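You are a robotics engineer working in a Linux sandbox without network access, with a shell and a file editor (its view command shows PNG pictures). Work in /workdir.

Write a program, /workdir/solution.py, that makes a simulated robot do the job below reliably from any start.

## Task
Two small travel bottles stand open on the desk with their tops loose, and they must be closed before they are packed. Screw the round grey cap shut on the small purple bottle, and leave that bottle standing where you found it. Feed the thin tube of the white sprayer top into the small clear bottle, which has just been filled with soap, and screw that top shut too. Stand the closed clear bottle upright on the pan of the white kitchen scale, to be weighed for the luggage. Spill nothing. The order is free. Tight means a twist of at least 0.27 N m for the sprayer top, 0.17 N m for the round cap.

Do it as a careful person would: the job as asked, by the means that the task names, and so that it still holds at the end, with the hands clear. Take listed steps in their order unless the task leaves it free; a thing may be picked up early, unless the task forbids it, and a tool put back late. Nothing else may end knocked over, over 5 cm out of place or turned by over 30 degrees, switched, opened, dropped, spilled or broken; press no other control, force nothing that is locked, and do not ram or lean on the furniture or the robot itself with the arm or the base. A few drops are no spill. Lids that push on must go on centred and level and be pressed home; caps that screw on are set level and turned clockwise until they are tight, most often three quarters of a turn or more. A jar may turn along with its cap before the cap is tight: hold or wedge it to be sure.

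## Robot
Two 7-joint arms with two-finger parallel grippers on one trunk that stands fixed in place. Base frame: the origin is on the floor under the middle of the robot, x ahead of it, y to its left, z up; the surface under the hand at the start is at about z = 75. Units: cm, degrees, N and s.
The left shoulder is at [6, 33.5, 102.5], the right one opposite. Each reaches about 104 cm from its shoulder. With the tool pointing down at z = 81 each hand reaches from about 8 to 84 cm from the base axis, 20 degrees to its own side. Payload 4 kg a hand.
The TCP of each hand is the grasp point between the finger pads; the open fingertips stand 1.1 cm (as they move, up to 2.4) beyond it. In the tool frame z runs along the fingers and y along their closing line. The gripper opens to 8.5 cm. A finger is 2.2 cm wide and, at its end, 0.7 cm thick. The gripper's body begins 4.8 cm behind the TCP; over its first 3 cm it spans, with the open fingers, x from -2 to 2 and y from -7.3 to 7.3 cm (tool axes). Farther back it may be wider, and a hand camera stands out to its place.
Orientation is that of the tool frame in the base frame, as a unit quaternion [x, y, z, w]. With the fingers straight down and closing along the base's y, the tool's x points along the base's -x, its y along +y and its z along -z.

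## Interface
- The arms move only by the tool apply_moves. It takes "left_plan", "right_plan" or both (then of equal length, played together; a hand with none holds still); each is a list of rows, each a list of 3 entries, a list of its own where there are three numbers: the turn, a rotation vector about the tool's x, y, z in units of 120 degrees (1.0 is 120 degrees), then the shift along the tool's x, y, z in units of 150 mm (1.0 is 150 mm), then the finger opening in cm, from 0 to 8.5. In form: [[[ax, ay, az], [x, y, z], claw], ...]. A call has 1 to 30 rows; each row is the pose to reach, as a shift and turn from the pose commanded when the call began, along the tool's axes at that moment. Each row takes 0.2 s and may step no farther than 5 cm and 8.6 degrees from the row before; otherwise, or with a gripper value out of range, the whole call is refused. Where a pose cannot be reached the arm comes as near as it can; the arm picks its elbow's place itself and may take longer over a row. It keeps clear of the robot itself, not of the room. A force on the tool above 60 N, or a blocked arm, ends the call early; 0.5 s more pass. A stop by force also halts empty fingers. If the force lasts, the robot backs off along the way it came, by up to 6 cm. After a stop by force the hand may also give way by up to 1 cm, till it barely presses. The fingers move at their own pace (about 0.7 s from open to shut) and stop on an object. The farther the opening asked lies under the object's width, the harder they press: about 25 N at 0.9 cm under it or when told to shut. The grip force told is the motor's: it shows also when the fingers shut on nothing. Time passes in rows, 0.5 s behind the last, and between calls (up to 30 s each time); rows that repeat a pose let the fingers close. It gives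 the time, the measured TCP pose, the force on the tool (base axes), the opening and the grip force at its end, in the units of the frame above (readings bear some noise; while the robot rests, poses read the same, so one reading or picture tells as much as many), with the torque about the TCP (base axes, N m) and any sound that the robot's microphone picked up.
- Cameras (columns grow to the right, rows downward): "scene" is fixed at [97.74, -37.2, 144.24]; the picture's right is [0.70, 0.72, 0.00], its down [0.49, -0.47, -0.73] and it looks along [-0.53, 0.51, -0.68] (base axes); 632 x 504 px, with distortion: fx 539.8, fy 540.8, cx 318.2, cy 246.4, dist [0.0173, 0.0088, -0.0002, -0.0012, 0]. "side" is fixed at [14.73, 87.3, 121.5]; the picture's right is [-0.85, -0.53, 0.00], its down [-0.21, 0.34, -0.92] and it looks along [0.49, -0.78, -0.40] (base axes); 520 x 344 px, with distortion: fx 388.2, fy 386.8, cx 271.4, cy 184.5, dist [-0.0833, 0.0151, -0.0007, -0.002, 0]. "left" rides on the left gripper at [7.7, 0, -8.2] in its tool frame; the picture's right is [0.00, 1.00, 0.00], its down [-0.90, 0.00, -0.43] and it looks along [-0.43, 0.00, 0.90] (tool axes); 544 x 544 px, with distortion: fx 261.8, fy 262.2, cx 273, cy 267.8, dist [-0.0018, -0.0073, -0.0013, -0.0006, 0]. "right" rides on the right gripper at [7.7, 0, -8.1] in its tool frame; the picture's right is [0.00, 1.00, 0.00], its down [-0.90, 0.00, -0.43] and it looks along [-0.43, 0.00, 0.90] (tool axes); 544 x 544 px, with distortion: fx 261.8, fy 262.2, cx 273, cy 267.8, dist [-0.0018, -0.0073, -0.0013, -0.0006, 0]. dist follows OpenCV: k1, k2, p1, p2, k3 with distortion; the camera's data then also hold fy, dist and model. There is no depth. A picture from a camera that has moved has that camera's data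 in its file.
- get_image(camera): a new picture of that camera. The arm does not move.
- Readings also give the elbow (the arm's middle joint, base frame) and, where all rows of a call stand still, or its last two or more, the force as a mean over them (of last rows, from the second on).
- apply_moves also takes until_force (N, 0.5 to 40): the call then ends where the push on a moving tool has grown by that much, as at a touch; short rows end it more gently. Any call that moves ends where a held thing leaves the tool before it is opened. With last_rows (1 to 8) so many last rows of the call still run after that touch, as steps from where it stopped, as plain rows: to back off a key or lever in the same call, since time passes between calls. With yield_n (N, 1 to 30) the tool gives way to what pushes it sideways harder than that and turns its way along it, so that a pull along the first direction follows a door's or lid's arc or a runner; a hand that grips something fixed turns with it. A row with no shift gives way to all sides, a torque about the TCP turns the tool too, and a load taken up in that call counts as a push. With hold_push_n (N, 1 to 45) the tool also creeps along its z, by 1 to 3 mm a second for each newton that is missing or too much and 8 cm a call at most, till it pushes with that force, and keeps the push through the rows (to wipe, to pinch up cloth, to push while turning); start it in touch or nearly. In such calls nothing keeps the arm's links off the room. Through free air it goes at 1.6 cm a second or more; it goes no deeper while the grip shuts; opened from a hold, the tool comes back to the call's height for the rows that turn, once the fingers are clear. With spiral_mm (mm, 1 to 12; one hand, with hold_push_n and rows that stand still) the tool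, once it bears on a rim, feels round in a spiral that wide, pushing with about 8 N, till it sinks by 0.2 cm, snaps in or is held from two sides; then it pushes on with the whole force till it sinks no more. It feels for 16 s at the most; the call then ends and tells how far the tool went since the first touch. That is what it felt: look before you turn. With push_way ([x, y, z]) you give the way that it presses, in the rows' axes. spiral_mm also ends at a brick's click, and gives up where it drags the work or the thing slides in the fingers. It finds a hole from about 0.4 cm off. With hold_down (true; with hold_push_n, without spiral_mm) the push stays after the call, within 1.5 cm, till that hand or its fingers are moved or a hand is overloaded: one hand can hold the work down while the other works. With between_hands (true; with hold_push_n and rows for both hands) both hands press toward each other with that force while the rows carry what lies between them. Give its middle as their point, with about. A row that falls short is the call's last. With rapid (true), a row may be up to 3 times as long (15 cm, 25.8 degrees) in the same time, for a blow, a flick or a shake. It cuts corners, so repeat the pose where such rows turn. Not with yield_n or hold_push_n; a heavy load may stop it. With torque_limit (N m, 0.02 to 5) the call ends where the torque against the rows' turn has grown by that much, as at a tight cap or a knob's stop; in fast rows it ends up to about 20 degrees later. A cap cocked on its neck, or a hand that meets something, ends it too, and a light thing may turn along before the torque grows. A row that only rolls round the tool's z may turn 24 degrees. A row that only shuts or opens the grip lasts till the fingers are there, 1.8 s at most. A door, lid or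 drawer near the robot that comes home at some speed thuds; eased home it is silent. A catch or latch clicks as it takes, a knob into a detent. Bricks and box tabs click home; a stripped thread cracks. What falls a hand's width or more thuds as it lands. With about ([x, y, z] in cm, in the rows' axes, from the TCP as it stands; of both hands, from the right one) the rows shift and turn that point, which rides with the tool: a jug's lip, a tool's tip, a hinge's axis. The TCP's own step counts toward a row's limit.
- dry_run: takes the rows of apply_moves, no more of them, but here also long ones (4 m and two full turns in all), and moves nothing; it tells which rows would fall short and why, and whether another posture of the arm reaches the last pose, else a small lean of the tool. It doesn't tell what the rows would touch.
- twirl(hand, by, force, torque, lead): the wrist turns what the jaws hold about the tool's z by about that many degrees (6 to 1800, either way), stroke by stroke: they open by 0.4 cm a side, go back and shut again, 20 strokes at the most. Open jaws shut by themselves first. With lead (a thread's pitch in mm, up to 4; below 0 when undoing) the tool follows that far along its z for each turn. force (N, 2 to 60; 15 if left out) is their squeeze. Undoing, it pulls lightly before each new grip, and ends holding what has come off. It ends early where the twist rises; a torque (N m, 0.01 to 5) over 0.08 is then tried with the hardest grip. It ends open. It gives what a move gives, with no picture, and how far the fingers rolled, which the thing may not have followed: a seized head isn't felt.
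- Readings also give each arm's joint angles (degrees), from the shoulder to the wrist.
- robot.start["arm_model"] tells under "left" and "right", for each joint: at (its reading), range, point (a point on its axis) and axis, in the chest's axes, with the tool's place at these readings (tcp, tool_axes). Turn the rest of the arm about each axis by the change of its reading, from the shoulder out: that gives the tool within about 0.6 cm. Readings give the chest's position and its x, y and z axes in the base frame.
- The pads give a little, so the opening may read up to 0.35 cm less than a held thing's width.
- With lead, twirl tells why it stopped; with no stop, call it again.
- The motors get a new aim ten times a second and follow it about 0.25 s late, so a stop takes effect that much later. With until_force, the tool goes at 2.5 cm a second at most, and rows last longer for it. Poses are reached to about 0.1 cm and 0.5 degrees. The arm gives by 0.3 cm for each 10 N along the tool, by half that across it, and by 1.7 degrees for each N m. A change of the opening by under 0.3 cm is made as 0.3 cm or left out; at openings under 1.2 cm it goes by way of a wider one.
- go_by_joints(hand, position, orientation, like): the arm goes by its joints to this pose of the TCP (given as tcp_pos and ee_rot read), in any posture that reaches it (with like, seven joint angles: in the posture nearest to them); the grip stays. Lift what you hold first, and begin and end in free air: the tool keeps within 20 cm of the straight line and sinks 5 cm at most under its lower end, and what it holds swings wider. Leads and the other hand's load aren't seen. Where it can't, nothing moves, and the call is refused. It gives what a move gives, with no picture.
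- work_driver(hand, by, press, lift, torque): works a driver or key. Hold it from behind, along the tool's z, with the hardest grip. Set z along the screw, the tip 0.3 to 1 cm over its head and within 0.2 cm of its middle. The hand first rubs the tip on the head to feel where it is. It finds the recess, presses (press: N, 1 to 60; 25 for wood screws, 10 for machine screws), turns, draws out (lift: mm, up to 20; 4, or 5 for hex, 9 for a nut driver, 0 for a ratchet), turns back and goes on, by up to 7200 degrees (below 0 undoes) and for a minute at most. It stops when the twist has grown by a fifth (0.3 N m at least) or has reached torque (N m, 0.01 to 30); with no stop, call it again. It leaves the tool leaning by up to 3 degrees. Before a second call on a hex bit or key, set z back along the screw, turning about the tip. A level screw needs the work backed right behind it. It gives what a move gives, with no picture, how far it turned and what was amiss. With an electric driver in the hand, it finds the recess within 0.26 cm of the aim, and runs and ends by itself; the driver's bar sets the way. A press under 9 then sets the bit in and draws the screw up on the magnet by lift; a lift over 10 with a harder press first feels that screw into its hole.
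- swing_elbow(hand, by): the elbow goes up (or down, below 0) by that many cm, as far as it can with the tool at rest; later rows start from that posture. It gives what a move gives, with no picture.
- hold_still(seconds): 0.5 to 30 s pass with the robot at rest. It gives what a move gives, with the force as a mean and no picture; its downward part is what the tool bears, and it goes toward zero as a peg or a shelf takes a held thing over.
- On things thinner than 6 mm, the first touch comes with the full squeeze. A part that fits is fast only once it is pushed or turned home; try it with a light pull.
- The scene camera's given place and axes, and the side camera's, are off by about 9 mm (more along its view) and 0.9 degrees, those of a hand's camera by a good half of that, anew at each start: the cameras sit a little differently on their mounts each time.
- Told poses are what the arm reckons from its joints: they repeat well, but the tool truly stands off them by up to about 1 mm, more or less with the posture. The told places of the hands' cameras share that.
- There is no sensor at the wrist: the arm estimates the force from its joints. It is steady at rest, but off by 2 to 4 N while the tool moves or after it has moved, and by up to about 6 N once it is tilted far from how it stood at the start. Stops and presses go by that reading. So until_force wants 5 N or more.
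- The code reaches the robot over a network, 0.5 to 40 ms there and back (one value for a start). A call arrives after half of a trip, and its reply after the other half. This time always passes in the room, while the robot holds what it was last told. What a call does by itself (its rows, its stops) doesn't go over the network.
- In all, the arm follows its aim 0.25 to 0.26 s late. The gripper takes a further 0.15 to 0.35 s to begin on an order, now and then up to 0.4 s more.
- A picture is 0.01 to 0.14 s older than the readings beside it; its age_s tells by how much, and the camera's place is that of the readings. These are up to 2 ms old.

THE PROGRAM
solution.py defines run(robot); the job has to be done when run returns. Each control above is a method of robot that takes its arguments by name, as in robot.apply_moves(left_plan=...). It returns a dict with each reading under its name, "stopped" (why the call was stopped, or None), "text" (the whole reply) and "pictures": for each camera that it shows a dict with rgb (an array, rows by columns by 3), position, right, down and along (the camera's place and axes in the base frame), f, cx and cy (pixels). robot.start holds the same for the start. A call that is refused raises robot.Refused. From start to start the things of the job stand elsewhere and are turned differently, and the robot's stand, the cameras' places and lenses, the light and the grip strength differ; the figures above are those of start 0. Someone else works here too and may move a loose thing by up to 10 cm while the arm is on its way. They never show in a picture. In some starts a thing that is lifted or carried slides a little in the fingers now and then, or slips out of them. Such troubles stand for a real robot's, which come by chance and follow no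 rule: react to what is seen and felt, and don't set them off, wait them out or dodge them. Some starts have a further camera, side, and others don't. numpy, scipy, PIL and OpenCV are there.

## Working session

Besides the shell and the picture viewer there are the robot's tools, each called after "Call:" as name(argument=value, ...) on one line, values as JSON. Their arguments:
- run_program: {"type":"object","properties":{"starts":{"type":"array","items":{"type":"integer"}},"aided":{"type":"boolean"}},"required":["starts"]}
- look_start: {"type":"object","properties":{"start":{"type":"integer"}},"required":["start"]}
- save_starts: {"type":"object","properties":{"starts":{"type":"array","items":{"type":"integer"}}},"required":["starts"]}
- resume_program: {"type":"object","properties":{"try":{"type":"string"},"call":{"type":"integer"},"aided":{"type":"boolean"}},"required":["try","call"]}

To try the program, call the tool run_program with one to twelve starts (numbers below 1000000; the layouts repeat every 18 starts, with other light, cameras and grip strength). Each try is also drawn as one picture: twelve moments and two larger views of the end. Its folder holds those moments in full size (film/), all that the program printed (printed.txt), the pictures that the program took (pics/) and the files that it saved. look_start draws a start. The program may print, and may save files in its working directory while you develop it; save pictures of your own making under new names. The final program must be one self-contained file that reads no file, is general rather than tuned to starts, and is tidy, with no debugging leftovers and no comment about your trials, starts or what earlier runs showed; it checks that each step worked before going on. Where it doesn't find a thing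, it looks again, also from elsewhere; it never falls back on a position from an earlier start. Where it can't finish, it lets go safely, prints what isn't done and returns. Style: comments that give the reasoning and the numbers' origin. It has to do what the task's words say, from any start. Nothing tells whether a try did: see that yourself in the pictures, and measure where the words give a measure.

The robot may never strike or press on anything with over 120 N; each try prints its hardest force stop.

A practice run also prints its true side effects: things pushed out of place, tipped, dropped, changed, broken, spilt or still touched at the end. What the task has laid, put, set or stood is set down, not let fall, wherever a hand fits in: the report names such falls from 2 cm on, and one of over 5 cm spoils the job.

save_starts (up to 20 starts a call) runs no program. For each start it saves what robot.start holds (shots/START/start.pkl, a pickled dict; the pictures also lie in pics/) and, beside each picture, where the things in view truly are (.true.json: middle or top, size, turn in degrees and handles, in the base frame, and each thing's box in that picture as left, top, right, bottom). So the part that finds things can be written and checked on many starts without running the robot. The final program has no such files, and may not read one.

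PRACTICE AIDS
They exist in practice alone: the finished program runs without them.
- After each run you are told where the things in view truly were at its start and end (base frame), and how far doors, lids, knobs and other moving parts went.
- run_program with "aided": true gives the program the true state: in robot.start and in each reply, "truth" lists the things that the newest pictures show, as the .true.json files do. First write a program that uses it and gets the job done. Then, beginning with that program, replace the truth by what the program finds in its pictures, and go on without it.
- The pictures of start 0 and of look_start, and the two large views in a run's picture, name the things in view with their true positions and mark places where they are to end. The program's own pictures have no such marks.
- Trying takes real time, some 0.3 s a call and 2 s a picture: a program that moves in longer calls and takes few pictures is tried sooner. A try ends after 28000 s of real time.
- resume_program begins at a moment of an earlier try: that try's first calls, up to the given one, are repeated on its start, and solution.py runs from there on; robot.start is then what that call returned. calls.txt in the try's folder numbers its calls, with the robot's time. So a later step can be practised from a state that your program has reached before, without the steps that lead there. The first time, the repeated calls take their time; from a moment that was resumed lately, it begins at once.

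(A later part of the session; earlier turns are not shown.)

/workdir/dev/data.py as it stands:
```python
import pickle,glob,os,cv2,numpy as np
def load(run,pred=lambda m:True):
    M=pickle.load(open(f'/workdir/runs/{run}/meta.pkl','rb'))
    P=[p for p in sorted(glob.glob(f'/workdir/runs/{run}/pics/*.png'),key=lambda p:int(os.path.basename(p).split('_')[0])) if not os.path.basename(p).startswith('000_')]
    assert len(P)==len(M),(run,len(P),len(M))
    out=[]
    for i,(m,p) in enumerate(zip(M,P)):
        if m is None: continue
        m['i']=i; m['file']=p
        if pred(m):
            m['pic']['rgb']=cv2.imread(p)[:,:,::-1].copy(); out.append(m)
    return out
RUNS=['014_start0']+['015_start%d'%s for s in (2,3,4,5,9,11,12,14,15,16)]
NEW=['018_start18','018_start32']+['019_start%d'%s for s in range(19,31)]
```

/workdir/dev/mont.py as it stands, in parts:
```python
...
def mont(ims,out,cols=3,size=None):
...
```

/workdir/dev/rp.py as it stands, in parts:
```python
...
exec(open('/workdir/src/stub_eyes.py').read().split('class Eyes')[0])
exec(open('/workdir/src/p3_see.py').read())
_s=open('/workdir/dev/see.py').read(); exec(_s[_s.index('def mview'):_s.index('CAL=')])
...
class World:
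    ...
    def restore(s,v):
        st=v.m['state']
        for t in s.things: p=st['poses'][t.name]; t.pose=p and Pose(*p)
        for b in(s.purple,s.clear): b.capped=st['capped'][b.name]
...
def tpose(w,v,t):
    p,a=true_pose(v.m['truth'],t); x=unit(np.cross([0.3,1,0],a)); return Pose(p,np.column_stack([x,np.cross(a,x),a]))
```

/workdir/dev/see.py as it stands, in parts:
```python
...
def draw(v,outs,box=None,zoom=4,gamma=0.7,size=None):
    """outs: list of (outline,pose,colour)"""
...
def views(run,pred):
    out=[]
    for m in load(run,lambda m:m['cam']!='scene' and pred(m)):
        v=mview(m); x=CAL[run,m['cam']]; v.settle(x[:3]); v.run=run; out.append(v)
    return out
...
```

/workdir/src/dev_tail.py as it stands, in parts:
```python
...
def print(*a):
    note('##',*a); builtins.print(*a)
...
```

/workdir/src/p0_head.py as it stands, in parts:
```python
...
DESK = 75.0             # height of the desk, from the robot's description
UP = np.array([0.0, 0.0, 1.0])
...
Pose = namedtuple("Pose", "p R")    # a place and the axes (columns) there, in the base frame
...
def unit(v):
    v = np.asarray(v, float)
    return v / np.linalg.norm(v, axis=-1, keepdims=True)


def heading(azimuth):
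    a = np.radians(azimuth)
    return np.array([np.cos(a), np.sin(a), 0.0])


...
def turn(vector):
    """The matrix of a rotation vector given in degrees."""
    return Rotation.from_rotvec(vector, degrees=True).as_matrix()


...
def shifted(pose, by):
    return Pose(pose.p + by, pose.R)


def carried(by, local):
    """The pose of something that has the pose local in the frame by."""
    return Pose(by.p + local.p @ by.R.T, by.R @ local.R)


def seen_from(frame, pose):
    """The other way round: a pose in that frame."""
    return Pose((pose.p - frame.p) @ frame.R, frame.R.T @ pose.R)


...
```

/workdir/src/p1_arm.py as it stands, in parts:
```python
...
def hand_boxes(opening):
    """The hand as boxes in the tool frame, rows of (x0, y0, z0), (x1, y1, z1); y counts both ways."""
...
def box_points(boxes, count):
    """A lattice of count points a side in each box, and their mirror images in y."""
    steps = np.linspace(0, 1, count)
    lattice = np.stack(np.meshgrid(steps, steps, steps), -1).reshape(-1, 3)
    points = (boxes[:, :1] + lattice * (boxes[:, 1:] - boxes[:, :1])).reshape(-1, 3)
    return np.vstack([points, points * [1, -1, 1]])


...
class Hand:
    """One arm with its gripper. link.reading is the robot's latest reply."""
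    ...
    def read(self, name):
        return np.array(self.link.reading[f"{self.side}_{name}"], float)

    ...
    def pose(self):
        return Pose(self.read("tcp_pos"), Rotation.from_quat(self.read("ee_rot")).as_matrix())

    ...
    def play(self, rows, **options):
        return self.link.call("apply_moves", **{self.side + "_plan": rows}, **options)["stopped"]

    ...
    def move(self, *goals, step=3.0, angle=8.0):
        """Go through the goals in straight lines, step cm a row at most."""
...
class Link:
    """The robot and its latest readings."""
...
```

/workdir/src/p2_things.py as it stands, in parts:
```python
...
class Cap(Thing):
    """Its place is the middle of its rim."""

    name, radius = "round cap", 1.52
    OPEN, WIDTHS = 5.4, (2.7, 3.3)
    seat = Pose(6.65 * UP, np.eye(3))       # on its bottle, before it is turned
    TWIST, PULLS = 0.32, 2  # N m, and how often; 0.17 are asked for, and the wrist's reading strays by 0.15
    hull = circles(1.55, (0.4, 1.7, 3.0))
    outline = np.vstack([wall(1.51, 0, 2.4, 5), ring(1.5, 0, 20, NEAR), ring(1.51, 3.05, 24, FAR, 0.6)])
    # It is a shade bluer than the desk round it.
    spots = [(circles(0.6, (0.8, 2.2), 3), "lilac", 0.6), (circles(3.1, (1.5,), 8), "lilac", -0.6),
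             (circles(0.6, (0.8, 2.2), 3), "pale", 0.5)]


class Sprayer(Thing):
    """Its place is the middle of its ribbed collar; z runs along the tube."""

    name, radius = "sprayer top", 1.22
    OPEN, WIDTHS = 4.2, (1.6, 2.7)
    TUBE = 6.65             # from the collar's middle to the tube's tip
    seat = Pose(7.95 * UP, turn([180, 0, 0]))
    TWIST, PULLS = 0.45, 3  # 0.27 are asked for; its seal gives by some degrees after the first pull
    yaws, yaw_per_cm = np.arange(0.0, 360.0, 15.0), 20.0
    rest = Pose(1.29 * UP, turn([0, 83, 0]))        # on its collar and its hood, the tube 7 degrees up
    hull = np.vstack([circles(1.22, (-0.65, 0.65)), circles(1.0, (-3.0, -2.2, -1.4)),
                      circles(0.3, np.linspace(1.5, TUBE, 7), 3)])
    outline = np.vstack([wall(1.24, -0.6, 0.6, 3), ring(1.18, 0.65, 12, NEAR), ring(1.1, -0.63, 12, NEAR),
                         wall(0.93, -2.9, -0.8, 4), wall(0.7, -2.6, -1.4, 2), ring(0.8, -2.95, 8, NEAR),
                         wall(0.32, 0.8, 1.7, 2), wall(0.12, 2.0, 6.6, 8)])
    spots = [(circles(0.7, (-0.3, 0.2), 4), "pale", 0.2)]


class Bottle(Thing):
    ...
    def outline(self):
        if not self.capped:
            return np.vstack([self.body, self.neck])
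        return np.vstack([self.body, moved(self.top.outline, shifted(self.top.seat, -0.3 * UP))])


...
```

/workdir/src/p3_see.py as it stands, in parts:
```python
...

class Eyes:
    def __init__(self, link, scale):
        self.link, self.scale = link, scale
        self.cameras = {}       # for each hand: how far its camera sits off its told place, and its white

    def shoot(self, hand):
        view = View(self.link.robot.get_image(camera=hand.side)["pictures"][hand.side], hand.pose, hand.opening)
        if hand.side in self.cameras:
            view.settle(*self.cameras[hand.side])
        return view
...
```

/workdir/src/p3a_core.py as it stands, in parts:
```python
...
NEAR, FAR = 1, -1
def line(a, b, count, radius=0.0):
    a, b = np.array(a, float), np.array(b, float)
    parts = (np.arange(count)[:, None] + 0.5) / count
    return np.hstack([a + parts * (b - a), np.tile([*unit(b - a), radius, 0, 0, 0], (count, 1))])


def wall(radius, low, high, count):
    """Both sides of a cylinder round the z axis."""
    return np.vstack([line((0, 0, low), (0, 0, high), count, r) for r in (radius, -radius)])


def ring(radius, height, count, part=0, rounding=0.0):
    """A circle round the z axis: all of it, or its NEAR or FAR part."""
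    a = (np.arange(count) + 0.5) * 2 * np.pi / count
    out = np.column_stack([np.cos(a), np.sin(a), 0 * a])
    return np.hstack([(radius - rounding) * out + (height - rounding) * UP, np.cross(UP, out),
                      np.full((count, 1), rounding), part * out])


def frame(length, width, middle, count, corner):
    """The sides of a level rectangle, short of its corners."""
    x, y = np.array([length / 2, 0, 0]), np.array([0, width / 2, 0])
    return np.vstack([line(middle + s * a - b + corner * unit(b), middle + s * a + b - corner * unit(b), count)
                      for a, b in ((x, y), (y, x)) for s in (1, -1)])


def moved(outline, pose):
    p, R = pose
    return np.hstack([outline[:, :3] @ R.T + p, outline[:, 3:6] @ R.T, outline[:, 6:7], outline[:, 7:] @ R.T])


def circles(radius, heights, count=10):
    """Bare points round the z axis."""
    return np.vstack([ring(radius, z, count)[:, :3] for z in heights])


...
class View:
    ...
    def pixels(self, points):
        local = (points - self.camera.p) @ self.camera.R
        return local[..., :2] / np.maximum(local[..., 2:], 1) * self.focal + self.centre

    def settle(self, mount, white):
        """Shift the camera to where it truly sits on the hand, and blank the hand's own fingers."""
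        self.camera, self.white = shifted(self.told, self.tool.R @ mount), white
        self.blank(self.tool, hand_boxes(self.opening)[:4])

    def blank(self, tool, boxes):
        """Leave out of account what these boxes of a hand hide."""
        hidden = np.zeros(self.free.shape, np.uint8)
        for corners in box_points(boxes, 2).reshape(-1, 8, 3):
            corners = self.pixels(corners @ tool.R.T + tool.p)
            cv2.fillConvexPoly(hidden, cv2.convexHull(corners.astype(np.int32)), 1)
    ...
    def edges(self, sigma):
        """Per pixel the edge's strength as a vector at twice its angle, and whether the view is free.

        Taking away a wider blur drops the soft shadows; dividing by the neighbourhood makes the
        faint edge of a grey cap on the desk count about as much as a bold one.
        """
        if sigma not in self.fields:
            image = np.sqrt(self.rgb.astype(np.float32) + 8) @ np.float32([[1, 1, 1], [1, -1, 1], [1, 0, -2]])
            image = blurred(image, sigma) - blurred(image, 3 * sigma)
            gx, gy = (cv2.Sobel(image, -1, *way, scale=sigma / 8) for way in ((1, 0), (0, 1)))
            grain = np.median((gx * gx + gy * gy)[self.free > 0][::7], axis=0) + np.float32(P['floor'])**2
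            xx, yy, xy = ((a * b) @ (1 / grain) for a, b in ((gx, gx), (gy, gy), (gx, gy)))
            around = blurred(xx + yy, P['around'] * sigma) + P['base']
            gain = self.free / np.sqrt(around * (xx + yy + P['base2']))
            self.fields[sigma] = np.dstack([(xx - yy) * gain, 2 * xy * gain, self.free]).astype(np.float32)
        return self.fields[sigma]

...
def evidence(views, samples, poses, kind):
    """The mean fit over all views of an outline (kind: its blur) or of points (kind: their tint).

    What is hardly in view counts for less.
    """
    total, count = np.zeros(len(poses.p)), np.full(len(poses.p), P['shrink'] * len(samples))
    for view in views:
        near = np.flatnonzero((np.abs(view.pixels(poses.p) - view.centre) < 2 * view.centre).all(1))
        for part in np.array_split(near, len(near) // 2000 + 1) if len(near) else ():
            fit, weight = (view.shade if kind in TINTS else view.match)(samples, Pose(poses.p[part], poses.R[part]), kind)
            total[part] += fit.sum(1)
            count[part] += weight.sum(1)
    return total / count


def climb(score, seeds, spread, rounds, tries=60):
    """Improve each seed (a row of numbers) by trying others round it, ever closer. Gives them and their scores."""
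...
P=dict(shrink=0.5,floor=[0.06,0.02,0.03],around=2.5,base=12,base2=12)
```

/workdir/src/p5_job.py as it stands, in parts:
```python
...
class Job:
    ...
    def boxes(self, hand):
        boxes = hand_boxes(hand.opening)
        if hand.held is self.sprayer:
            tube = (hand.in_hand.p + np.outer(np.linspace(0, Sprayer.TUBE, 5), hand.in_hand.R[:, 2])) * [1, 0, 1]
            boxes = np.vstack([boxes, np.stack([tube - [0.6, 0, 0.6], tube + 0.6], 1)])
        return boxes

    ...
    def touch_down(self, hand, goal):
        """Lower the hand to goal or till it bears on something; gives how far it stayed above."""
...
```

```bash
cd /workdir; cat > dev/x_sp.py <<'E'

def run(robot):
    link=Link(robot); hand=Hand(link,'right'); hand.asked=0.0
    job=Job(robot); job.link=link
    P0=hand.pose; cap=hand.opening>2.8; drop=1.7 if cap else 1.3
    n='round cap' if cap else 'sprayer top'
    for off,az in ((0.45,90),(0.45,200),(0.6,300),(0.3,0)):
        d=heading(az)*off
        hand.move(shifted(P0,d))
        s=job.touch_down(hand,shifted(P0,d-drop*UP)); t0=link.reading['t']
        hand.play([[[0,0,0],[0,0,0],0.0]]*3,hold_push_n=8,spiral_mm=6,push_way=(-UP@hand.pose.R).tolist())
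        r=link.reading
        ex=' '.join(x for x in r['text'].split('\n') if not x.startswith(('left','right','chest','t:')))[:260]
        T={t['name']:t for t in robot.get_image(camera='left')['truth']}
        print(off,az,'short %.2f'%s,'after',(hand.pose.p-P0.p+drop*UP).round(2),'F',hand.read('wrist_force').round(),'%.0fs'%(r['t']-t0),T[n]['centre'],T[n]['tilt'],r['stopped'],ex)
        hand.move(Pose(np.append(hand.pose.p[:2],P0.p[2]),P0.R),step=0.5)
        hand.move(P0)
        T={t['name']:t for t in robot.get_image(camera='left')['truth']}; print('  back',T[n]['centre'],T[n]['tilt'])
E
cd src; cat p0_head.py p1_arm.py p3a_core.py p2_things.py stub_eyes.py p4_plan.py p5_job.py ../dev/x_sp.py > ../solution.py
```

```text
(no output)
```

Call:
resume_program(try="019_start28", call=142, aided=true)

```text
start 28: the program ran to its end; ended at 276 s after 36 calls; force stops 0; side effects: travel is still touched; travel/cap is still touched; picture: runs/022_start28/film.png
truly, at the start (base frame, cm): cooling lotion bottle middle [58.1, -31.5, 78.7], turned 142.0 degrees; travel spray bottle middle [78.5, -7.6, 78.9], turned 138.0 degrees; kitchen scale pan top [59.8, 10.8, 76.8], turned -90.0 degrees; kitchen scale tare button middle [49.4, 5.3, 76.9], slid to -0.0 (shut 0.0, open 0.2); kitchen scale middle [58.0, 10.8, 75.9], turned -90.0 degrees; sprayer top middle [69.1, -3.3, 76.6], turned -24.0 degrees; round cap middle [52.0, -12.0, 76.5], turned -90.0 degrees; sprayer button middle [66.5, -7.2, 76.1], slid to -0.0 (shut 0.0, open 0.4); clear sprayer hood middle [66.5, -7.1, 76.1], turned -24.0 degrees; right desk drawer middle [59.0, -5.3, 64.9], slid to 0.0 (shut 0.0, open 35.0); crumpled tissue middle [82.2, 26.9, 75.7], its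 own corners [[75.5, 28.2, 76.0], [80.8, 20.4, 75.8], [88.8, 24.9, 75.6], [85.3, 33.6, 75.5]], 74% lying open
truly, at the end (base frame, cm): cooling lotion bottle middle [58.0, -31.4, 78.7], turned 138.0 degrees; travel spray bottle middle [52.3, -12.1, 78.9], turned 138.0 degrees; kitchen scale pan top [59.8, 10.8, 76.8], turned -90.0 degrees; sprayer button middle [52.0, -12.3, 86.2], slid to -0.0 (shut 0.0, open 0.4); clear sprayer hood middle [52.0, -12.3, 86.0], turned 156.0 degrees; sprayer top middle [52.2, -12.3, 81.4], turned 156.0 degrees; kitchen scale tare button middle [49.4, 5.3, 76.9], slid to -0.0 (shut 0.0, open 0.2); round cap middle [58.0, -31.4, 82.9], turned -175.0 degrees; kitchen scale middle [58.0, 10.8, 75.9], turned -90.0 degrees; pointed cap middle [92.6, -11.5, 84.1], turned -90.0 degrees; saline bottle middle [92.6, -11.5, 78.7], turned -90.0 degrees; hand soap pump middle [92.6, -23.6, 93.7], slid to -0.0 (shut 0.0, open 1.3); hand soap bottle collar middle [93.4, -24.3, 83.6], turned -132.0 degrees; hand soap bottle middle [93.4, -24.3, 82.8], turned -132.0 degrees
truly, parts that move: kitchen scale tare button slides from 0 (shut) to 2 (open) mm: -0 at the start, -0 to -0 on the way, -0 at the end; sprayer button slides from 0 (shut) to 4 (open) mm: -0 at the start, -0 to -0 on the way, -0 at the end; right desk drawer slides from 0 (shut) to 350 (open) mm: 0 at the start, 0 to 0 on the way, 0 at the end; hand soap pump slides from 0 (shut) to 13 (open) mm: -0 at the start, -0 to -0 on the way, -0 at the end
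0.45 90 short 0.53 after [-0.02  0.11 -0.07] F [0. 1. 4.] 6s [52.1, -12.1, 80.2] 1 stopped in row 3 (right hand): it sank and bears again, or is held from two sides; the commanded pose is now the measured one the right tool went since the first touch: [-0.07, -0.34, -0.58] stopped in row 3 (right hand): it sank and bears again, or is held from two sides; the commanded pose is now the measured one
  back [52.1, -12.3, 81.5] 0
0.45 200 short 0.52 after [-0.27  0.04 -0.03] F [-1.  1.  3.] 4s [51.9, -12.2, 80.2] 1 stopped in row 3 (right hand): it sank and bears again, or is held from two sides; the commanded pose is now the measured one the right tool went since the first touch: [0.16, 0.12, -0.53] stopped in row 3 (right hand): it sank and bears again, or is held from two sides; the commanded pose is now the measured one
  back [52.2, -12.1, 81.5] 2
0.6 300 short 0.53 after [-0.15 -0.06 -0.01] F [-1.  0.  2.] 6s [52.1, -12.2, 80.2] 2 stopped in row 3 (right hand): it sank and bears again, or is held from two sides; the commanded pose is now the measured one the right tool went since the first touch: [-0.3, 0.26, -0.54] stopped in row 3 (right hand): it sank and bears again, or is held from two sides; the commanded pose is now the measured one
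  back [52.2, -12.1, 81.5] 1
0.3 0 short 0.55 after [-0.04  0.13 -0.02] F [-1. -0.  4.] 6s [52.2, -12.1, 80.2] 2 stopped in row 3 (right hand): it sank and bears again, or is held from two sides; the commanded pose is now the measured one the right tool went since the first touch: [-0.33, 0.14, -0.55] stopped in row 3 (right hand): it sank and bears again, or is held from two sides; the commanded pose is now the measured one
  back [52.2, -12.3, 81.4] 2
```

```bash
cd /workdir; sed -n '/def mview/,/CAL=/p' dev/see.py; cat dev/mont.py; python - <<'E'
import re
s=open('src/p2_things.py').read()
old=s[s.index("    outline = np.vstack([wall(1.24"):s.index("    spots = [(circles(0.7, (-0.3")]
new='''    head = np.vstack([wall(1.24, -0.6, 0.6, 3), ring(1.18, 0.67, 12, NEAR), ring(1.17, -0.6, 12, NEAR),
                      wall(0.9, -2.9, -0.8, 4), ring(0.93, -3.02, 10), ring(0.58, -2.55, 6)])
    outline = np.vstack([head, wall(0.32, 0.9, 1.7, 2), wall(0.12, 2.0, 6.6, 8)])
'''
s=s.replace(old,new)
s=s.replace("    outline = np.vstack([wall(1.51, 0, 2.4, 5)","    head = outline = np.vstack([wall(1.51, 0, 2.4, 5)")
s=s.replace("moved(self.top.outline, shifted","moved(self.top.head, shifted")
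open('src/p2_things.py','w').write(s)
E
cat > dev/k1.py <<'E'
exec(open('/workdir/dev/rp.py').read())
w=World(sys.argv[1],lambda m:m['tag'].startswith(('sight_held lower','check_top')))
for v in w.views: print(v.i,v.tag,v.m['cam'],v.tool.p.round(1))
E
python dev/k1.py 019_start28
```

```text
def mview(m):
    r=m['read']; h=m['cam']
    v=View(m['pic'],Pose(np.array(r[h+'_tcp_pos']),Rotation.from_quat(r[h+'_ee_rot']).as_matrix()),r[h+'_opening']); v.m=m
    return v
def draw(v,outs,box=None,zoom=4,gamma=0.7,size=None):
    """outs: list of (outline,pose,colour)"""
    tr=[(v.trace(o,stacked([p])),c) for o,p,c in outs]
    if box is None:
        u=np.concatenate([t[0][0][t[4][0]] for t,_ in tr]); w=np.concatenate([t[1][0][t[4][0]] for t,_ in tr])
        if not len(u): u=w=np.array([272.])
        c=np.array([(u.min()+u.max())/2,(w.min()+w.max())/2]); h=max(np.ptp(u),np.ptp(w))/2*1.15+8
        box=(c[0]-h,c[1]-h,2*h,2*h)
    if size: zoom=size/box[2]
    A=np.array([[zoom,0,-box[0]*zoom],[0,zoom,-box[1]*zoom]])
    im=(255*(v.rgb[:,:,::-1]/255.)**gamma).astype(np.uint8)
    im=cv2.warpAffine(im,A,(int(round(box[2]*zoom)),int(round(box[3]*zoom))),flags=cv2.INTER_CUBIC)
    for (u,w,du,dv,s),c in tr:
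        for x,y,a,b in zip(u[0][s[0]],w[0][s[0]],du[0][s[0]],dv[0][s[0]]):
            p=A@[x,y,1]; d=unit([a,b])*2
            if np.abs(p).max()<1e4: cv2.line(im,tuple(((p-d)*16).astype(int)),tuple(((p+d)*16).astype(int)),c,1,cv2.LINE_AA,4)
    return im
CAL=pickle.load(open('/workdir/dev/cal.pkl','rb')) if os.path.exists('/workdir/dev/cal.pkl') else {}
import sys,cv2,numpy as np
def mont(ims,out,cols=3,size=None):
    ims=[cv2.imread(i) if isinstance(i,str) else i for i in ims]
    H=max(i.shape[0] for i in ims); W=max(i.shape[1] for i in ims)
    rows=(len(ims)+cols-1)//cols
    M=np.zeros((H*rows,W*cols,3),np.uint8)
    for k,i in enumerate(ims):
        r,c=divmod(k,cols); M[r*H:r*H+i.shape[0],c*W:c*W+i.shape[1]]=i
    if size: M=cv2.resize(M,None,fx=size,fy=size,interpolation=cv2.INTER_CUBIC if size>1 else cv2.INTER_AREA)
    cv2.imwrite(out,M)
if __name__=='__main__':
    mont(sys.argv[3:],sys.argv[1],int(sys.argv[2]))
19 sight_held lower_top right [ 58.1 -31.5  92. ]
20 sight_held lower_top right [ 58.1 -31.5  88.2]
21 sight_held lower_top left [ 57.2 -31.   78.5]
22 sight_held lower_top right [ 57.9 -31.4  86.7]
23 sight_held lower_top left [ 57.2 -31.   78.5]
30 check_top screw left [ 57.2 -31.   78.5]
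31 check_top screw right [ 57.9 -31.4  92.7]
45 sight_held lower_top right [ 52.6 -13.6  95.5]
46 sight_held lower_top right [ 52.7 -13.6  92.2]
47 sight_held lower_top left [ 51.  -12.4  78.5]
48 sight_held lower_top right [ 52.7 -13.6  91. ]
49 sight_held lower_top left [ 51.  -12.4  78.5]
50 sight_held lower_top right [ 52.6 -13.6  87.3]
51 sight_held lower_top left [ 51.  -12.4  78.5]
52 sight_held lower_top right [ 52.7 -13.6  85.2]
53 sight_held lower_top left [ 51.  -12.4  78.5]
54 check_top screw left [ 51.  -12.4  78.5]
55 check_top screw right [ 52.  -12.2  92. ]
65 check_top screw left [ 51.  -12.4  78.5]
66 check_top screw right [ 51.9 -12.3  92.2]
```

```bash
cd /workdir; cat > dev/k1.py <<'E'
exec(open('/workdir/dev/rp.py').read())
w=World(sys.argv[1],lambda m:m['tag'].startswith(('sight_held lower','check_top')))
ims=[]
for v in w.views:
    if v.i not in eval(sys.argv[2]): continue
    w.restore(v); b=w.purple if v.i<35 else w.clear
    ims.append(draw(v,[(b.top.outline,tpose(w,v,b.top),(0,0,255)),(np.vstack([b.body,b.neck]),tpose(w,v,b),(0,255,0))],size=400))
mont(ims,'/tmp/a.png',4)
E
python dev/k1.py 019_start28 "(20,21,22,23,46,47,48,49,52,53,54,55)"
```

```text
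(no output)
```

View /tmp/a.png

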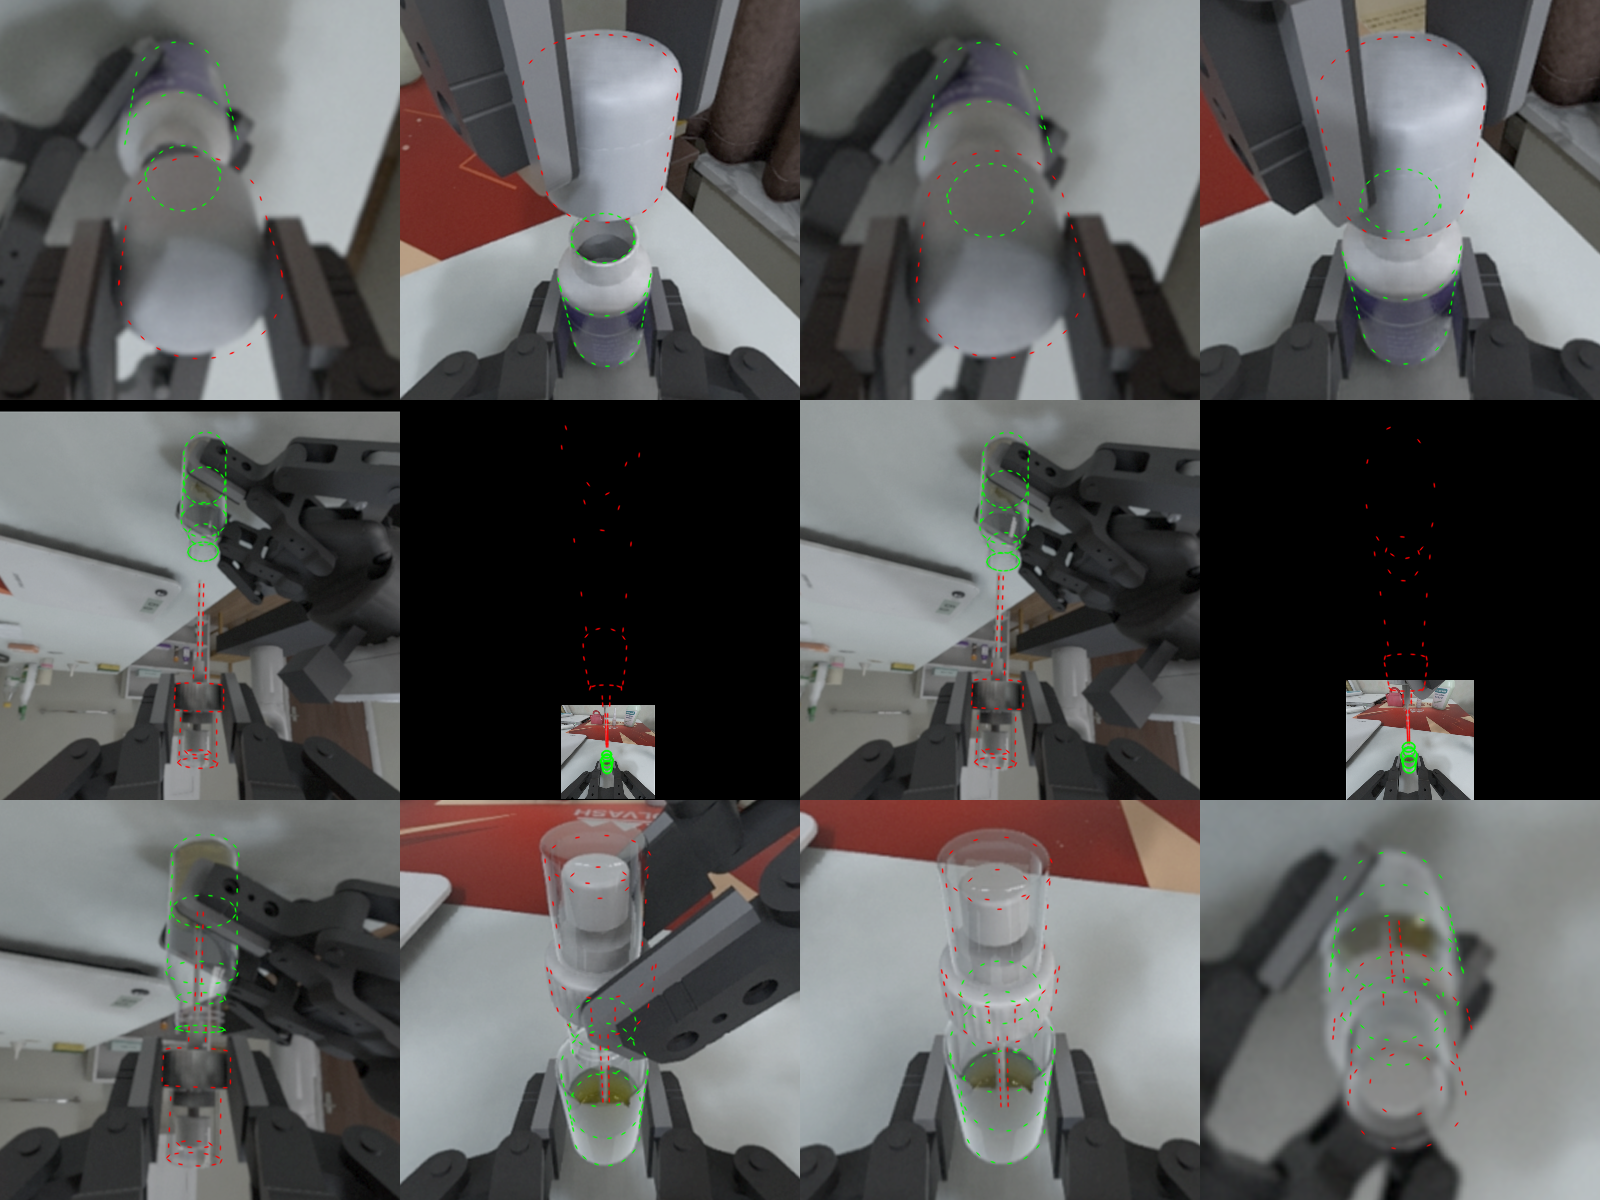

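```bash
cd /workdir; python - <<'E'
s=open('src/p3a_core.py').read()
s=s.replace('''        self.blank(self.tool, hand_boxes(self.opening)[:4])

    def blank(self, tool, boxes):
        """Leave out of account what these boxes of a hand hide."""
        hidden = np.zeros(self.free.shape, np.uint8)
        for corners in box_points(boxes, 2).reshape(-1, 8, 3):
''','''        self.blank(self.tool, box_points(hand_boxes(self.opening)[:4], 2))

    def blank_finger(self, tool, opening):
        """Blank the nearer finger of the other hand; its farther one is behind what it holds."""
        fingers = box_points(hand_boxes(opening)[:3], 2).reshape(2, -1, 3)
        self.blank(tool, fingers[int((self.camera.p - tool.p) @ tool.R[:, 1] < 0)])

    def blank(self, tool, boxes):
        """Leave out of account what boxes hide, given by their corners in that tool's frame."""
        hidden = np.zeros(self.free.shape, np.uint8)
        for corners in boxes.reshape(-1, 8, 3):
''')
s=s.replace("np.float32(P['floor'])**2","np.float32([0.06, 0.02, 0.03]) ** 2").replace("P['around']","2.5").replace("P['base2']","12").replace("P['base']","12").replace("P['shrink']","0.5")
s=s[:s.index("P=dict(")]+"\n\n"
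open('src/p3a_core.py','w').write(s)

s=open('src/p3_see.py').read()
s=s.replace('''class Eyes:
''','''def freedoms(shifts, turns=()):
    """Rows of a shift (cm) and a rotation vector (degrees): how far a pose may be off, either way."""
    return np.array([[*shift, 0, 0, 0] for shift in shifts] + [[0, 0, 0, *vector] for vector in turns])


def snap(views, outline, pose, free, pivot, doubt=0.05):
    """The pose within those freedoms at which the views best show the outline, and how well they do.

    Turns go about the pivot. Using a freedom to the full costs doubt, so what does not show stays put.
    """
    def poses(rows):
        twists = rows @ free
        turns = turn(twists[:, 3:])
        return Pose(pivot + twists[:, :3] + turns @ (pose.p - pivot), turns @ pose.R)

    def score(sigma):
        return lambda rows: evidence(views, outline, poses(rows), sigma) - doubt * (rows ** 2).sum(1)

    count = len(free)
    rows = np.random.default_rng(0).uniform(-1, 1, (2 * 5 ** count + 200, count))
    rows *= np.linspace(0.3, 1.0, len(rows))[:, None] ** 0.5
    rows, scores = climb(score(2.2), rows[np.argsort(-score(2.2)(rows))[:16]], np.full(count, 0.35), 4, 25 * count)
    rows, scores = climb(score(1.2), rows, np.full(count, 0.1), 3, 15 * count)
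    best = poses(rows[[scores.argmax()]])
    return Pose(best.p[0], best.R[0]), evidence(views, outline, best, 1.2)[0] * (1 + 0.5 / len(views))


def anchor(view, bottle):
    """Shift the view's camera so that it sees the held bottle just where that is thought to be.

    What is then measured in the view is measured against the bottle, and the camera's errors cancel.
    """
    ray = unit(bottle.place + 6.0 * UP - view.camera.p)
    across = unit(np.cross(ray, view.camera.R[:, 1]))
    free = freedoms([0.6 * across, 0.6 * np.cross(ray, across)])
    seen, fit = snap([view], bottle.outline, bottle.pose, free, bottle.place)
    view.camera = shifted(view.camera, bottle.place - seen.p)
    return fit


class Eyes:
''')
s+='''
    # ---- things in a hand

    def held_pose(self, thing, views, tool, in_hand):
        """Where the held thing is. It can slide in the pads' plane and tip about their closing line."""
        pose, (x, y, z) = carried(tool, in_hand), tool.R.T
        if len(views) == 1:
            return snap(views, thing.outline, pose, freedoms([1.0 * x, 1.0 * z], [12 * y]), tool.p + z, 0.1)
        free = freedoms([0.9 * x, 0.5 * y, 0.9 * z], [9 * y, 2.5 * unit(np.cross(y, pose.R[:, 2]))])
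        return snap(views, thing.outline, pose, free, pose.p + 2.0 * pose.R[:, 2])
'''
open('src/p3_see.py','w').write(s)
E
cat > dev/k2.py <<'E'
exec(open('/workdir/dev/rp.py').read())
import collections
R=collections.defaultdict(list); rng=np.random.default_rng(1); t0=time.time()
def other(v):
    o='left' if v.m['cam']=='right' else 'right'; r=v.m['read']
    return Pose(np.array(r[o+'_tcp_pos']),Rotation.from_quat(r[o+'_ee_rot']).as_matrix()),r[o+'_opening']
for run in NEW[int(sys.argv[1])::2]:
    w=World(run,lambda m:m['tag'].startswith('sight_held lower')); V=w.views
    for k,v in enumerate(V):
        held=v.m['state']['held'][v.m['cam']]
        if not held or 'bottle' in held[0]: continue
        vs=[v]
        if k+1<len(V) and V[k+1].m['cam']!=v.m['cam'] and V[k+1].i==v.i+1: vs.append(V[k+1])
        top=w.by[held[0]]; b=w.purple if top is w.cap else w.clear
        for u in vs[:len(vs)//2*2]: u.blank_finger(*other(u))
        cams=[u.camera for u in vs]
        w.restore(v); tb=tpose(w,vs[-1],b).p; tb[2]=DESK; tt=tpose(w,vs[-1],top)
        gap=tt.p[2]-DESK-top.seat.p[2]
        for rep in range(2):
            for u,c in zip(vs,cams): u.camera=c
            eb=rng.uniform(-1,1,3)*[.25,.25,0]; b.pose=Pose(tb+eb,np.eye(3))
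            ih=seen_from(v.tool,tt); big=rep
            T=turn([0,rng.uniform(-1,1)*(3+4*big),0]); ih=Pose(T@(ih.p-[0,0,1])+[0,0,1]+rng.uniform(-1,1,3)*[.25+.4*big,0,.25+.4*big],T@ih.R)
            fa=[anchor(u,b) for u in vs] if len(vs)>1 else [0,0]
            p,f=w.eyes.held_pose(top,vs,v.tool,ih)
            off=eb*(len(vs)>1)
            e=(p.p-tt.p-off); tip=e+6.65*(p.R[:,2]-tt.R[:,2]); y=v.tool.R[:,1]; fw=np.cross(y,UP); B=np.array([fw,y,UP])
            R[(top.name,len(vs),round(gap))].append(np.r_[B@e,(B@tip)[:2],np.degrees(np.arccos(min(1,p.R[:,2]@tt.R[:,2]))),f,fa,int(run.split('start')[1]),v.i])
pickle.dump(dict(R),open(f'/tmp/k2_{sys.argv[1]}.pkl','wb')); print(time.time()-t0)
E
cat > dev/k2s.py <<'E'
import pickle,numpy as np,sys
np.set_printoptions(precision=2,suppress=True,linewidth=200)
R={}
for i in (0,1):
    for k,v in pickle.load(open(f'/tmp/{sys.argv[1]}_{i}.pkl','rb')).items(): R.setdefault(k,[]).extend(v)
for k in sorted(R):
    a=np.array(R[k]); n=int(sys.argv[2]); e=a[:,:n]
    print(k,len(a),'mean',e.mean(0),'max',np.abs(e).max(0),'fit min',a[:,n:-2].min(0),'med',np.median(a[:,n:-2],0),'worst',a[np.abs(e[:,:min(n,5)]).max(1).argmax(),-2:])
E
export OMP_NUM_THREADS=1; python dev/k2.py 0 & python dev/k2.py 1; wait; python dev/k2s.py k2 6
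```

```text
11.179181814193726
11.331279039382935
('round cap', 1, 7) 28 mean [ 0.08 -0.   -0.21  0.28 -0.    2.81] max [0.74 0.   0.75 0.72 0.   8.44] fit min [0.27 0.   0.  ] med [0.46 0.   0.  ] worst [21. 19.]
('round cap', 2, 1) 22 mean [-0.    0.03  0.02 -0.08  0.07  1.48] max [0.3  0.33 0.37 0.24 0.31 2.3 ] fit min [0.42 0.34 0.2 ] med [0.56 0.44 0.28] worst [25. 22.]
('round cap', 2, 2) 6 mean [ 0.05 -0.03 -0.02  0.08 -0.03  0.76] max [0.18 0.1  0.15 0.16 0.07 1.5 ] fit min [0.55 0.37 0.27] med [0.62 0.41 0.32] worst [19. 22.]
('round cap', 2, 3) 28 mean [ 0.02  0.   -0.02 -0.06  0.03  1.11] max [0.13 0.23 0.28 0.26 0.27 2.63] fit min [0.43 0.51 0.56] med [0.65 0.68 0.66] worst [24. 20.]
('sprayer top', 1, 12) 24 mean [ 0.02 -0.    0.    0.01 -0.    2.34] max [ 0.66  0.    0.22  1.42  0.   10.71] fit min [0.18 0.   0.  ] med [0.43 0.   0.  ] worst [23. 81.]
('sprayer top', 2, 1) 24 mean [-0.02  0.03  0.03 -0.03  0.03  0.66] max [0.21 0.18 0.25 0.61 0.13 3.46] fit min [0.45 0.16 0.25] med [0.52 0.25 0.32] worst [32. 57.]
('sprayer top', 2, 3) 14 mean [-0.02  0.01  0.01  0.    0.02  0.69] max [0.08 0.15 0.17 0.18 0.12 1.28] fit min [0.42 0.19 0.29] med [0.52 0.25 0.39] worst [23. 86.]
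('sprayer top', 2, 4) 10 mean [-0.03 -0.01  0.08 -0.04  0.03  1.97] max [0.67 0.11 0.35 1.25 0.13 6.05] fit min [0.43 0.23 0.34] med [0.61 0.31 0.43] worst [21. 50.]
('sprayer top', 2, 7) 24 mean [-0.04  0.    0.05 -0.05  0.    0.82] max [0.41 0.17 0.18 0.58 0.16 2.75] fit min [0.49 0.22 0.33] med [0.56 0.29 0.44] worst [21. 48.]
('sprayer top', 2, 8) 24 mean [ 0.18  0.01  0.03  0.12 -0.02  1.87] max [0.84 0.16 0.65 1.09 0.23 4.71] fit min [0.29 0.19 0.34] med [0.45 0.3  0.44] worst [22. 46.]
```

```bash
cd /workdir; python - <<'E'
import pickle,numpy as np
np.set_printoptions(precision=2,suppress=True,linewidth=200)
for i in (0,1):
    for k,v in pickle.load(open(f'/tmp/k2_{i}.pkl','rb')).items():
        if k[:2]==('sprayer top',2):
            for r in v:
                if abs(r[3])>0.3 or abs(r[0])>0.3: print(k[2],r)
E
cat > dev/k3.py <<'E'
exec(open('/workdir/dev/rp.py').read())
ims=[]
for s,i in eval(sys.argv[1]):
    run=[r for r in NEW if r.endswith('start%d'%s)][0]
    w=World(run,lambda m:m['i']==i); v=w.views[0]; w.restore(v)
    tip=v.pixels(tpose(w,v,w.clear).p+9*UP)
    ims.append(draw(v,[(w.sprayer.outline,tpose(w,v,w.sprayer),(0,0,255))],box=(tip[0]-130,tip[1]-170,260,260),size=400))
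mont(ims,'/tmp/a.png',4)
E
python dev/k3.py "[(22,47),(22,49),(21,47),(21,49),(21,51),(19,47),(20,47),(26,47)]"
```

```text
8 [ 0.84 -0.15  0.02  0.51 -0.23  2.96  0.32  0.27  0.53 23.   82.  ]
8 [-0.02  0.01  0.01 -0.31 -0.02  2.45  0.59  0.4   0.38 29.   46.  ]
7 [-0.1  -0.07 -0.01 -0.34 -0.02  2.14  0.71  0.29  0.48 21.   48.  ]
7 [-0.26 -0.09  0.09 -0.58 -0.04  2.75  0.72  0.33  0.49 21.   48.  ]
4 [-0.44 -0.07  0.35 -0.74 -0.02  2.63  0.65  0.29  0.45 21.   50.  ]
4 [-0.55  0.03 -0.1  -1.25  0.06  6.05  0.63  0.23  0.43 21.   50.  ]
8 [ 0.09  0.01  0.07  0.64 -0.02  4.71  0.53  0.41  0.41 32.   51.  ]
8 [ 0.4   0.08  0.34 -0.09  0.01  4.26  0.47  0.3   0.36 20.   46.  ]
8 [ 0.33  0.02 -0.12  0.26  0.07  0.77  0.42  0.39  0.49 22.   46.  ]
8 [ 0.59  0.05  0.1   1.09  0.02  4.35  0.41  0.43  0.48 22.   46.  ]
8 [ 0.11 -0.01  0.03  0.41 -0.    2.58  0.4   0.19  0.43 26.   46.  ]
8 [ 0.41  0.04  0.01  0.38 -0.05  0.85  0.41  0.19  0.44 26.   46.  ]
8 [ 0.43 -0.05  0.05  0.04  0.03  3.44  0.51  0.3   0.48 30.   46.  ]
7 [-0.41 -0.04  0.15 -0.23 -0.01  1.58  0.51  0.33  0.48 30.   48.  ]
4 [ 0.67 -0.11 -0.02  0.93 -0.01  2.39  0.43  0.32  0.47 30.   50.  ]
1 [-0.21  0.17 -0.05 -0.61  0.09  3.46  0.49  0.25  0.26 32.   57.  ]Traceback (most recent call last):
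  File "/workdir/dev/k3.py", line 5, in <module>
    w=World(run,lambda m:m['i']==i); v=w.views[0]; w.restore(v)
                                       ~~~~~~~^^^
IndexError: list index out of range
```

View /tmp/a.png

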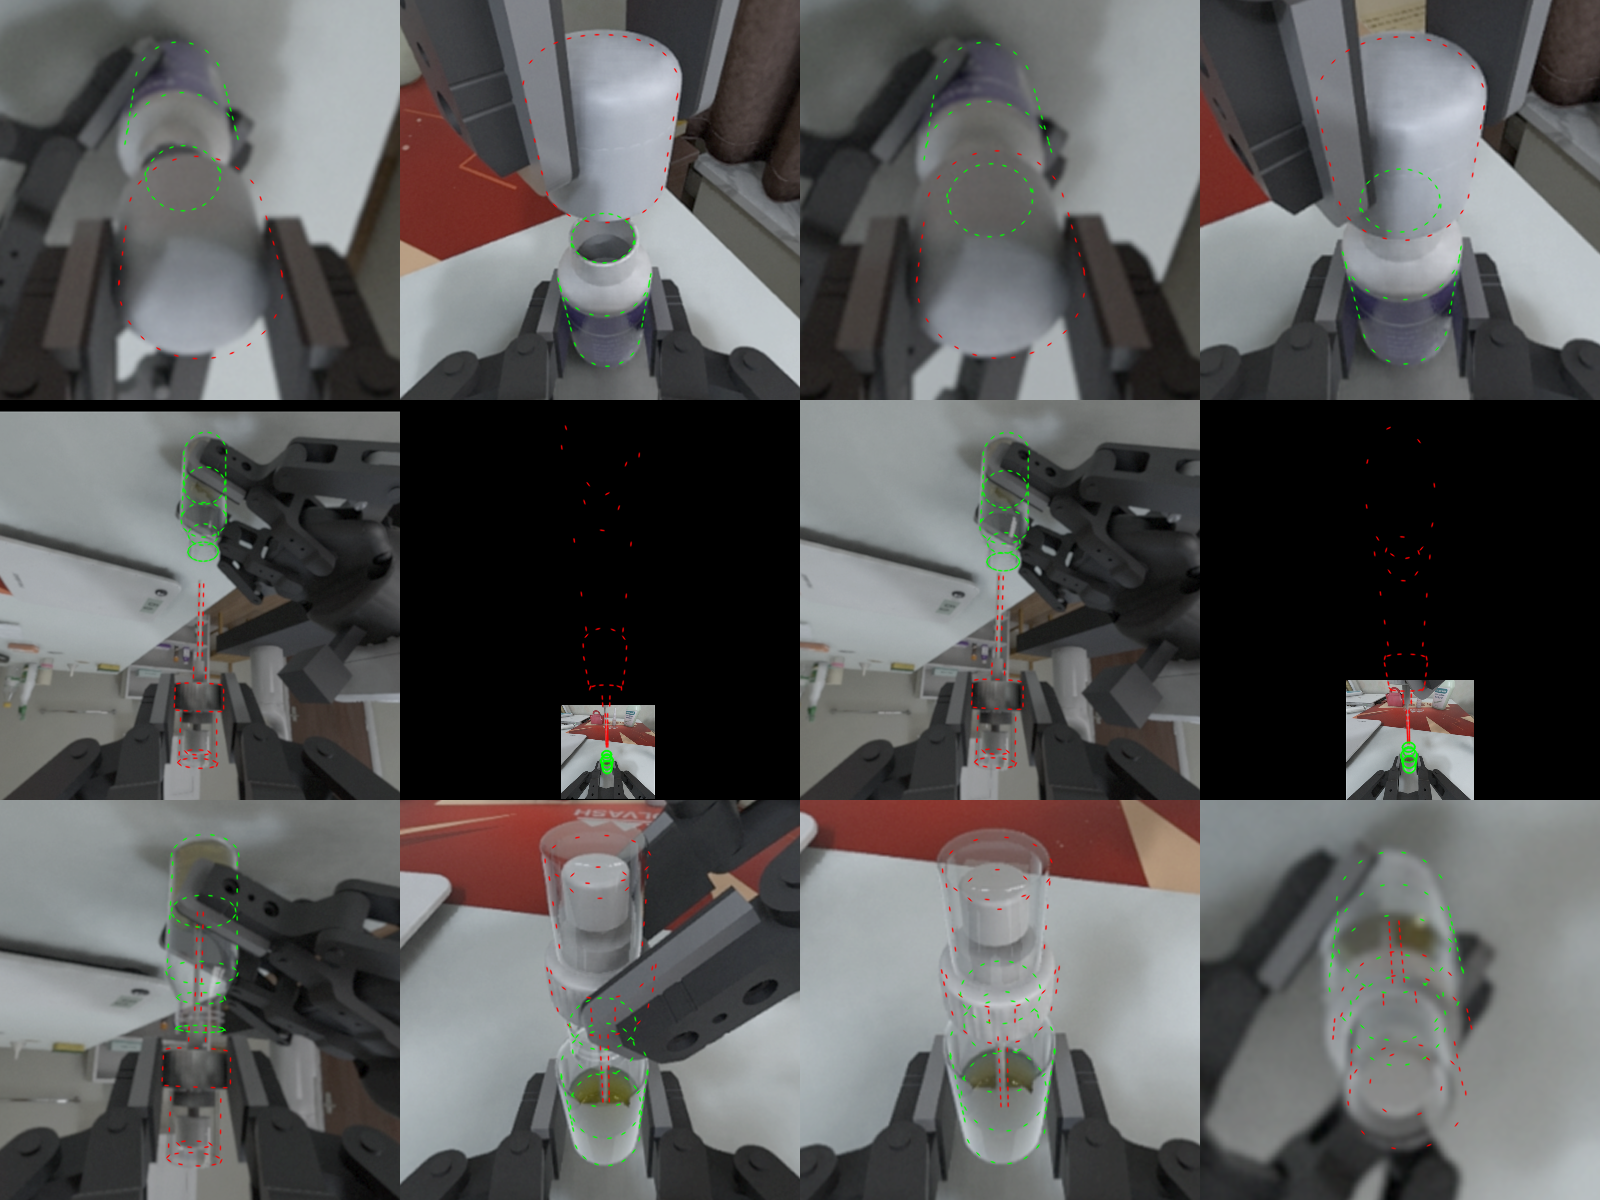

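```bash
cd /workdir; python dev/k3.py "[(22,47),(22,49),(21,47),(21,49),(21,51),(30,51),(20,47),(26,47)]"
```

```text
(no output)
```

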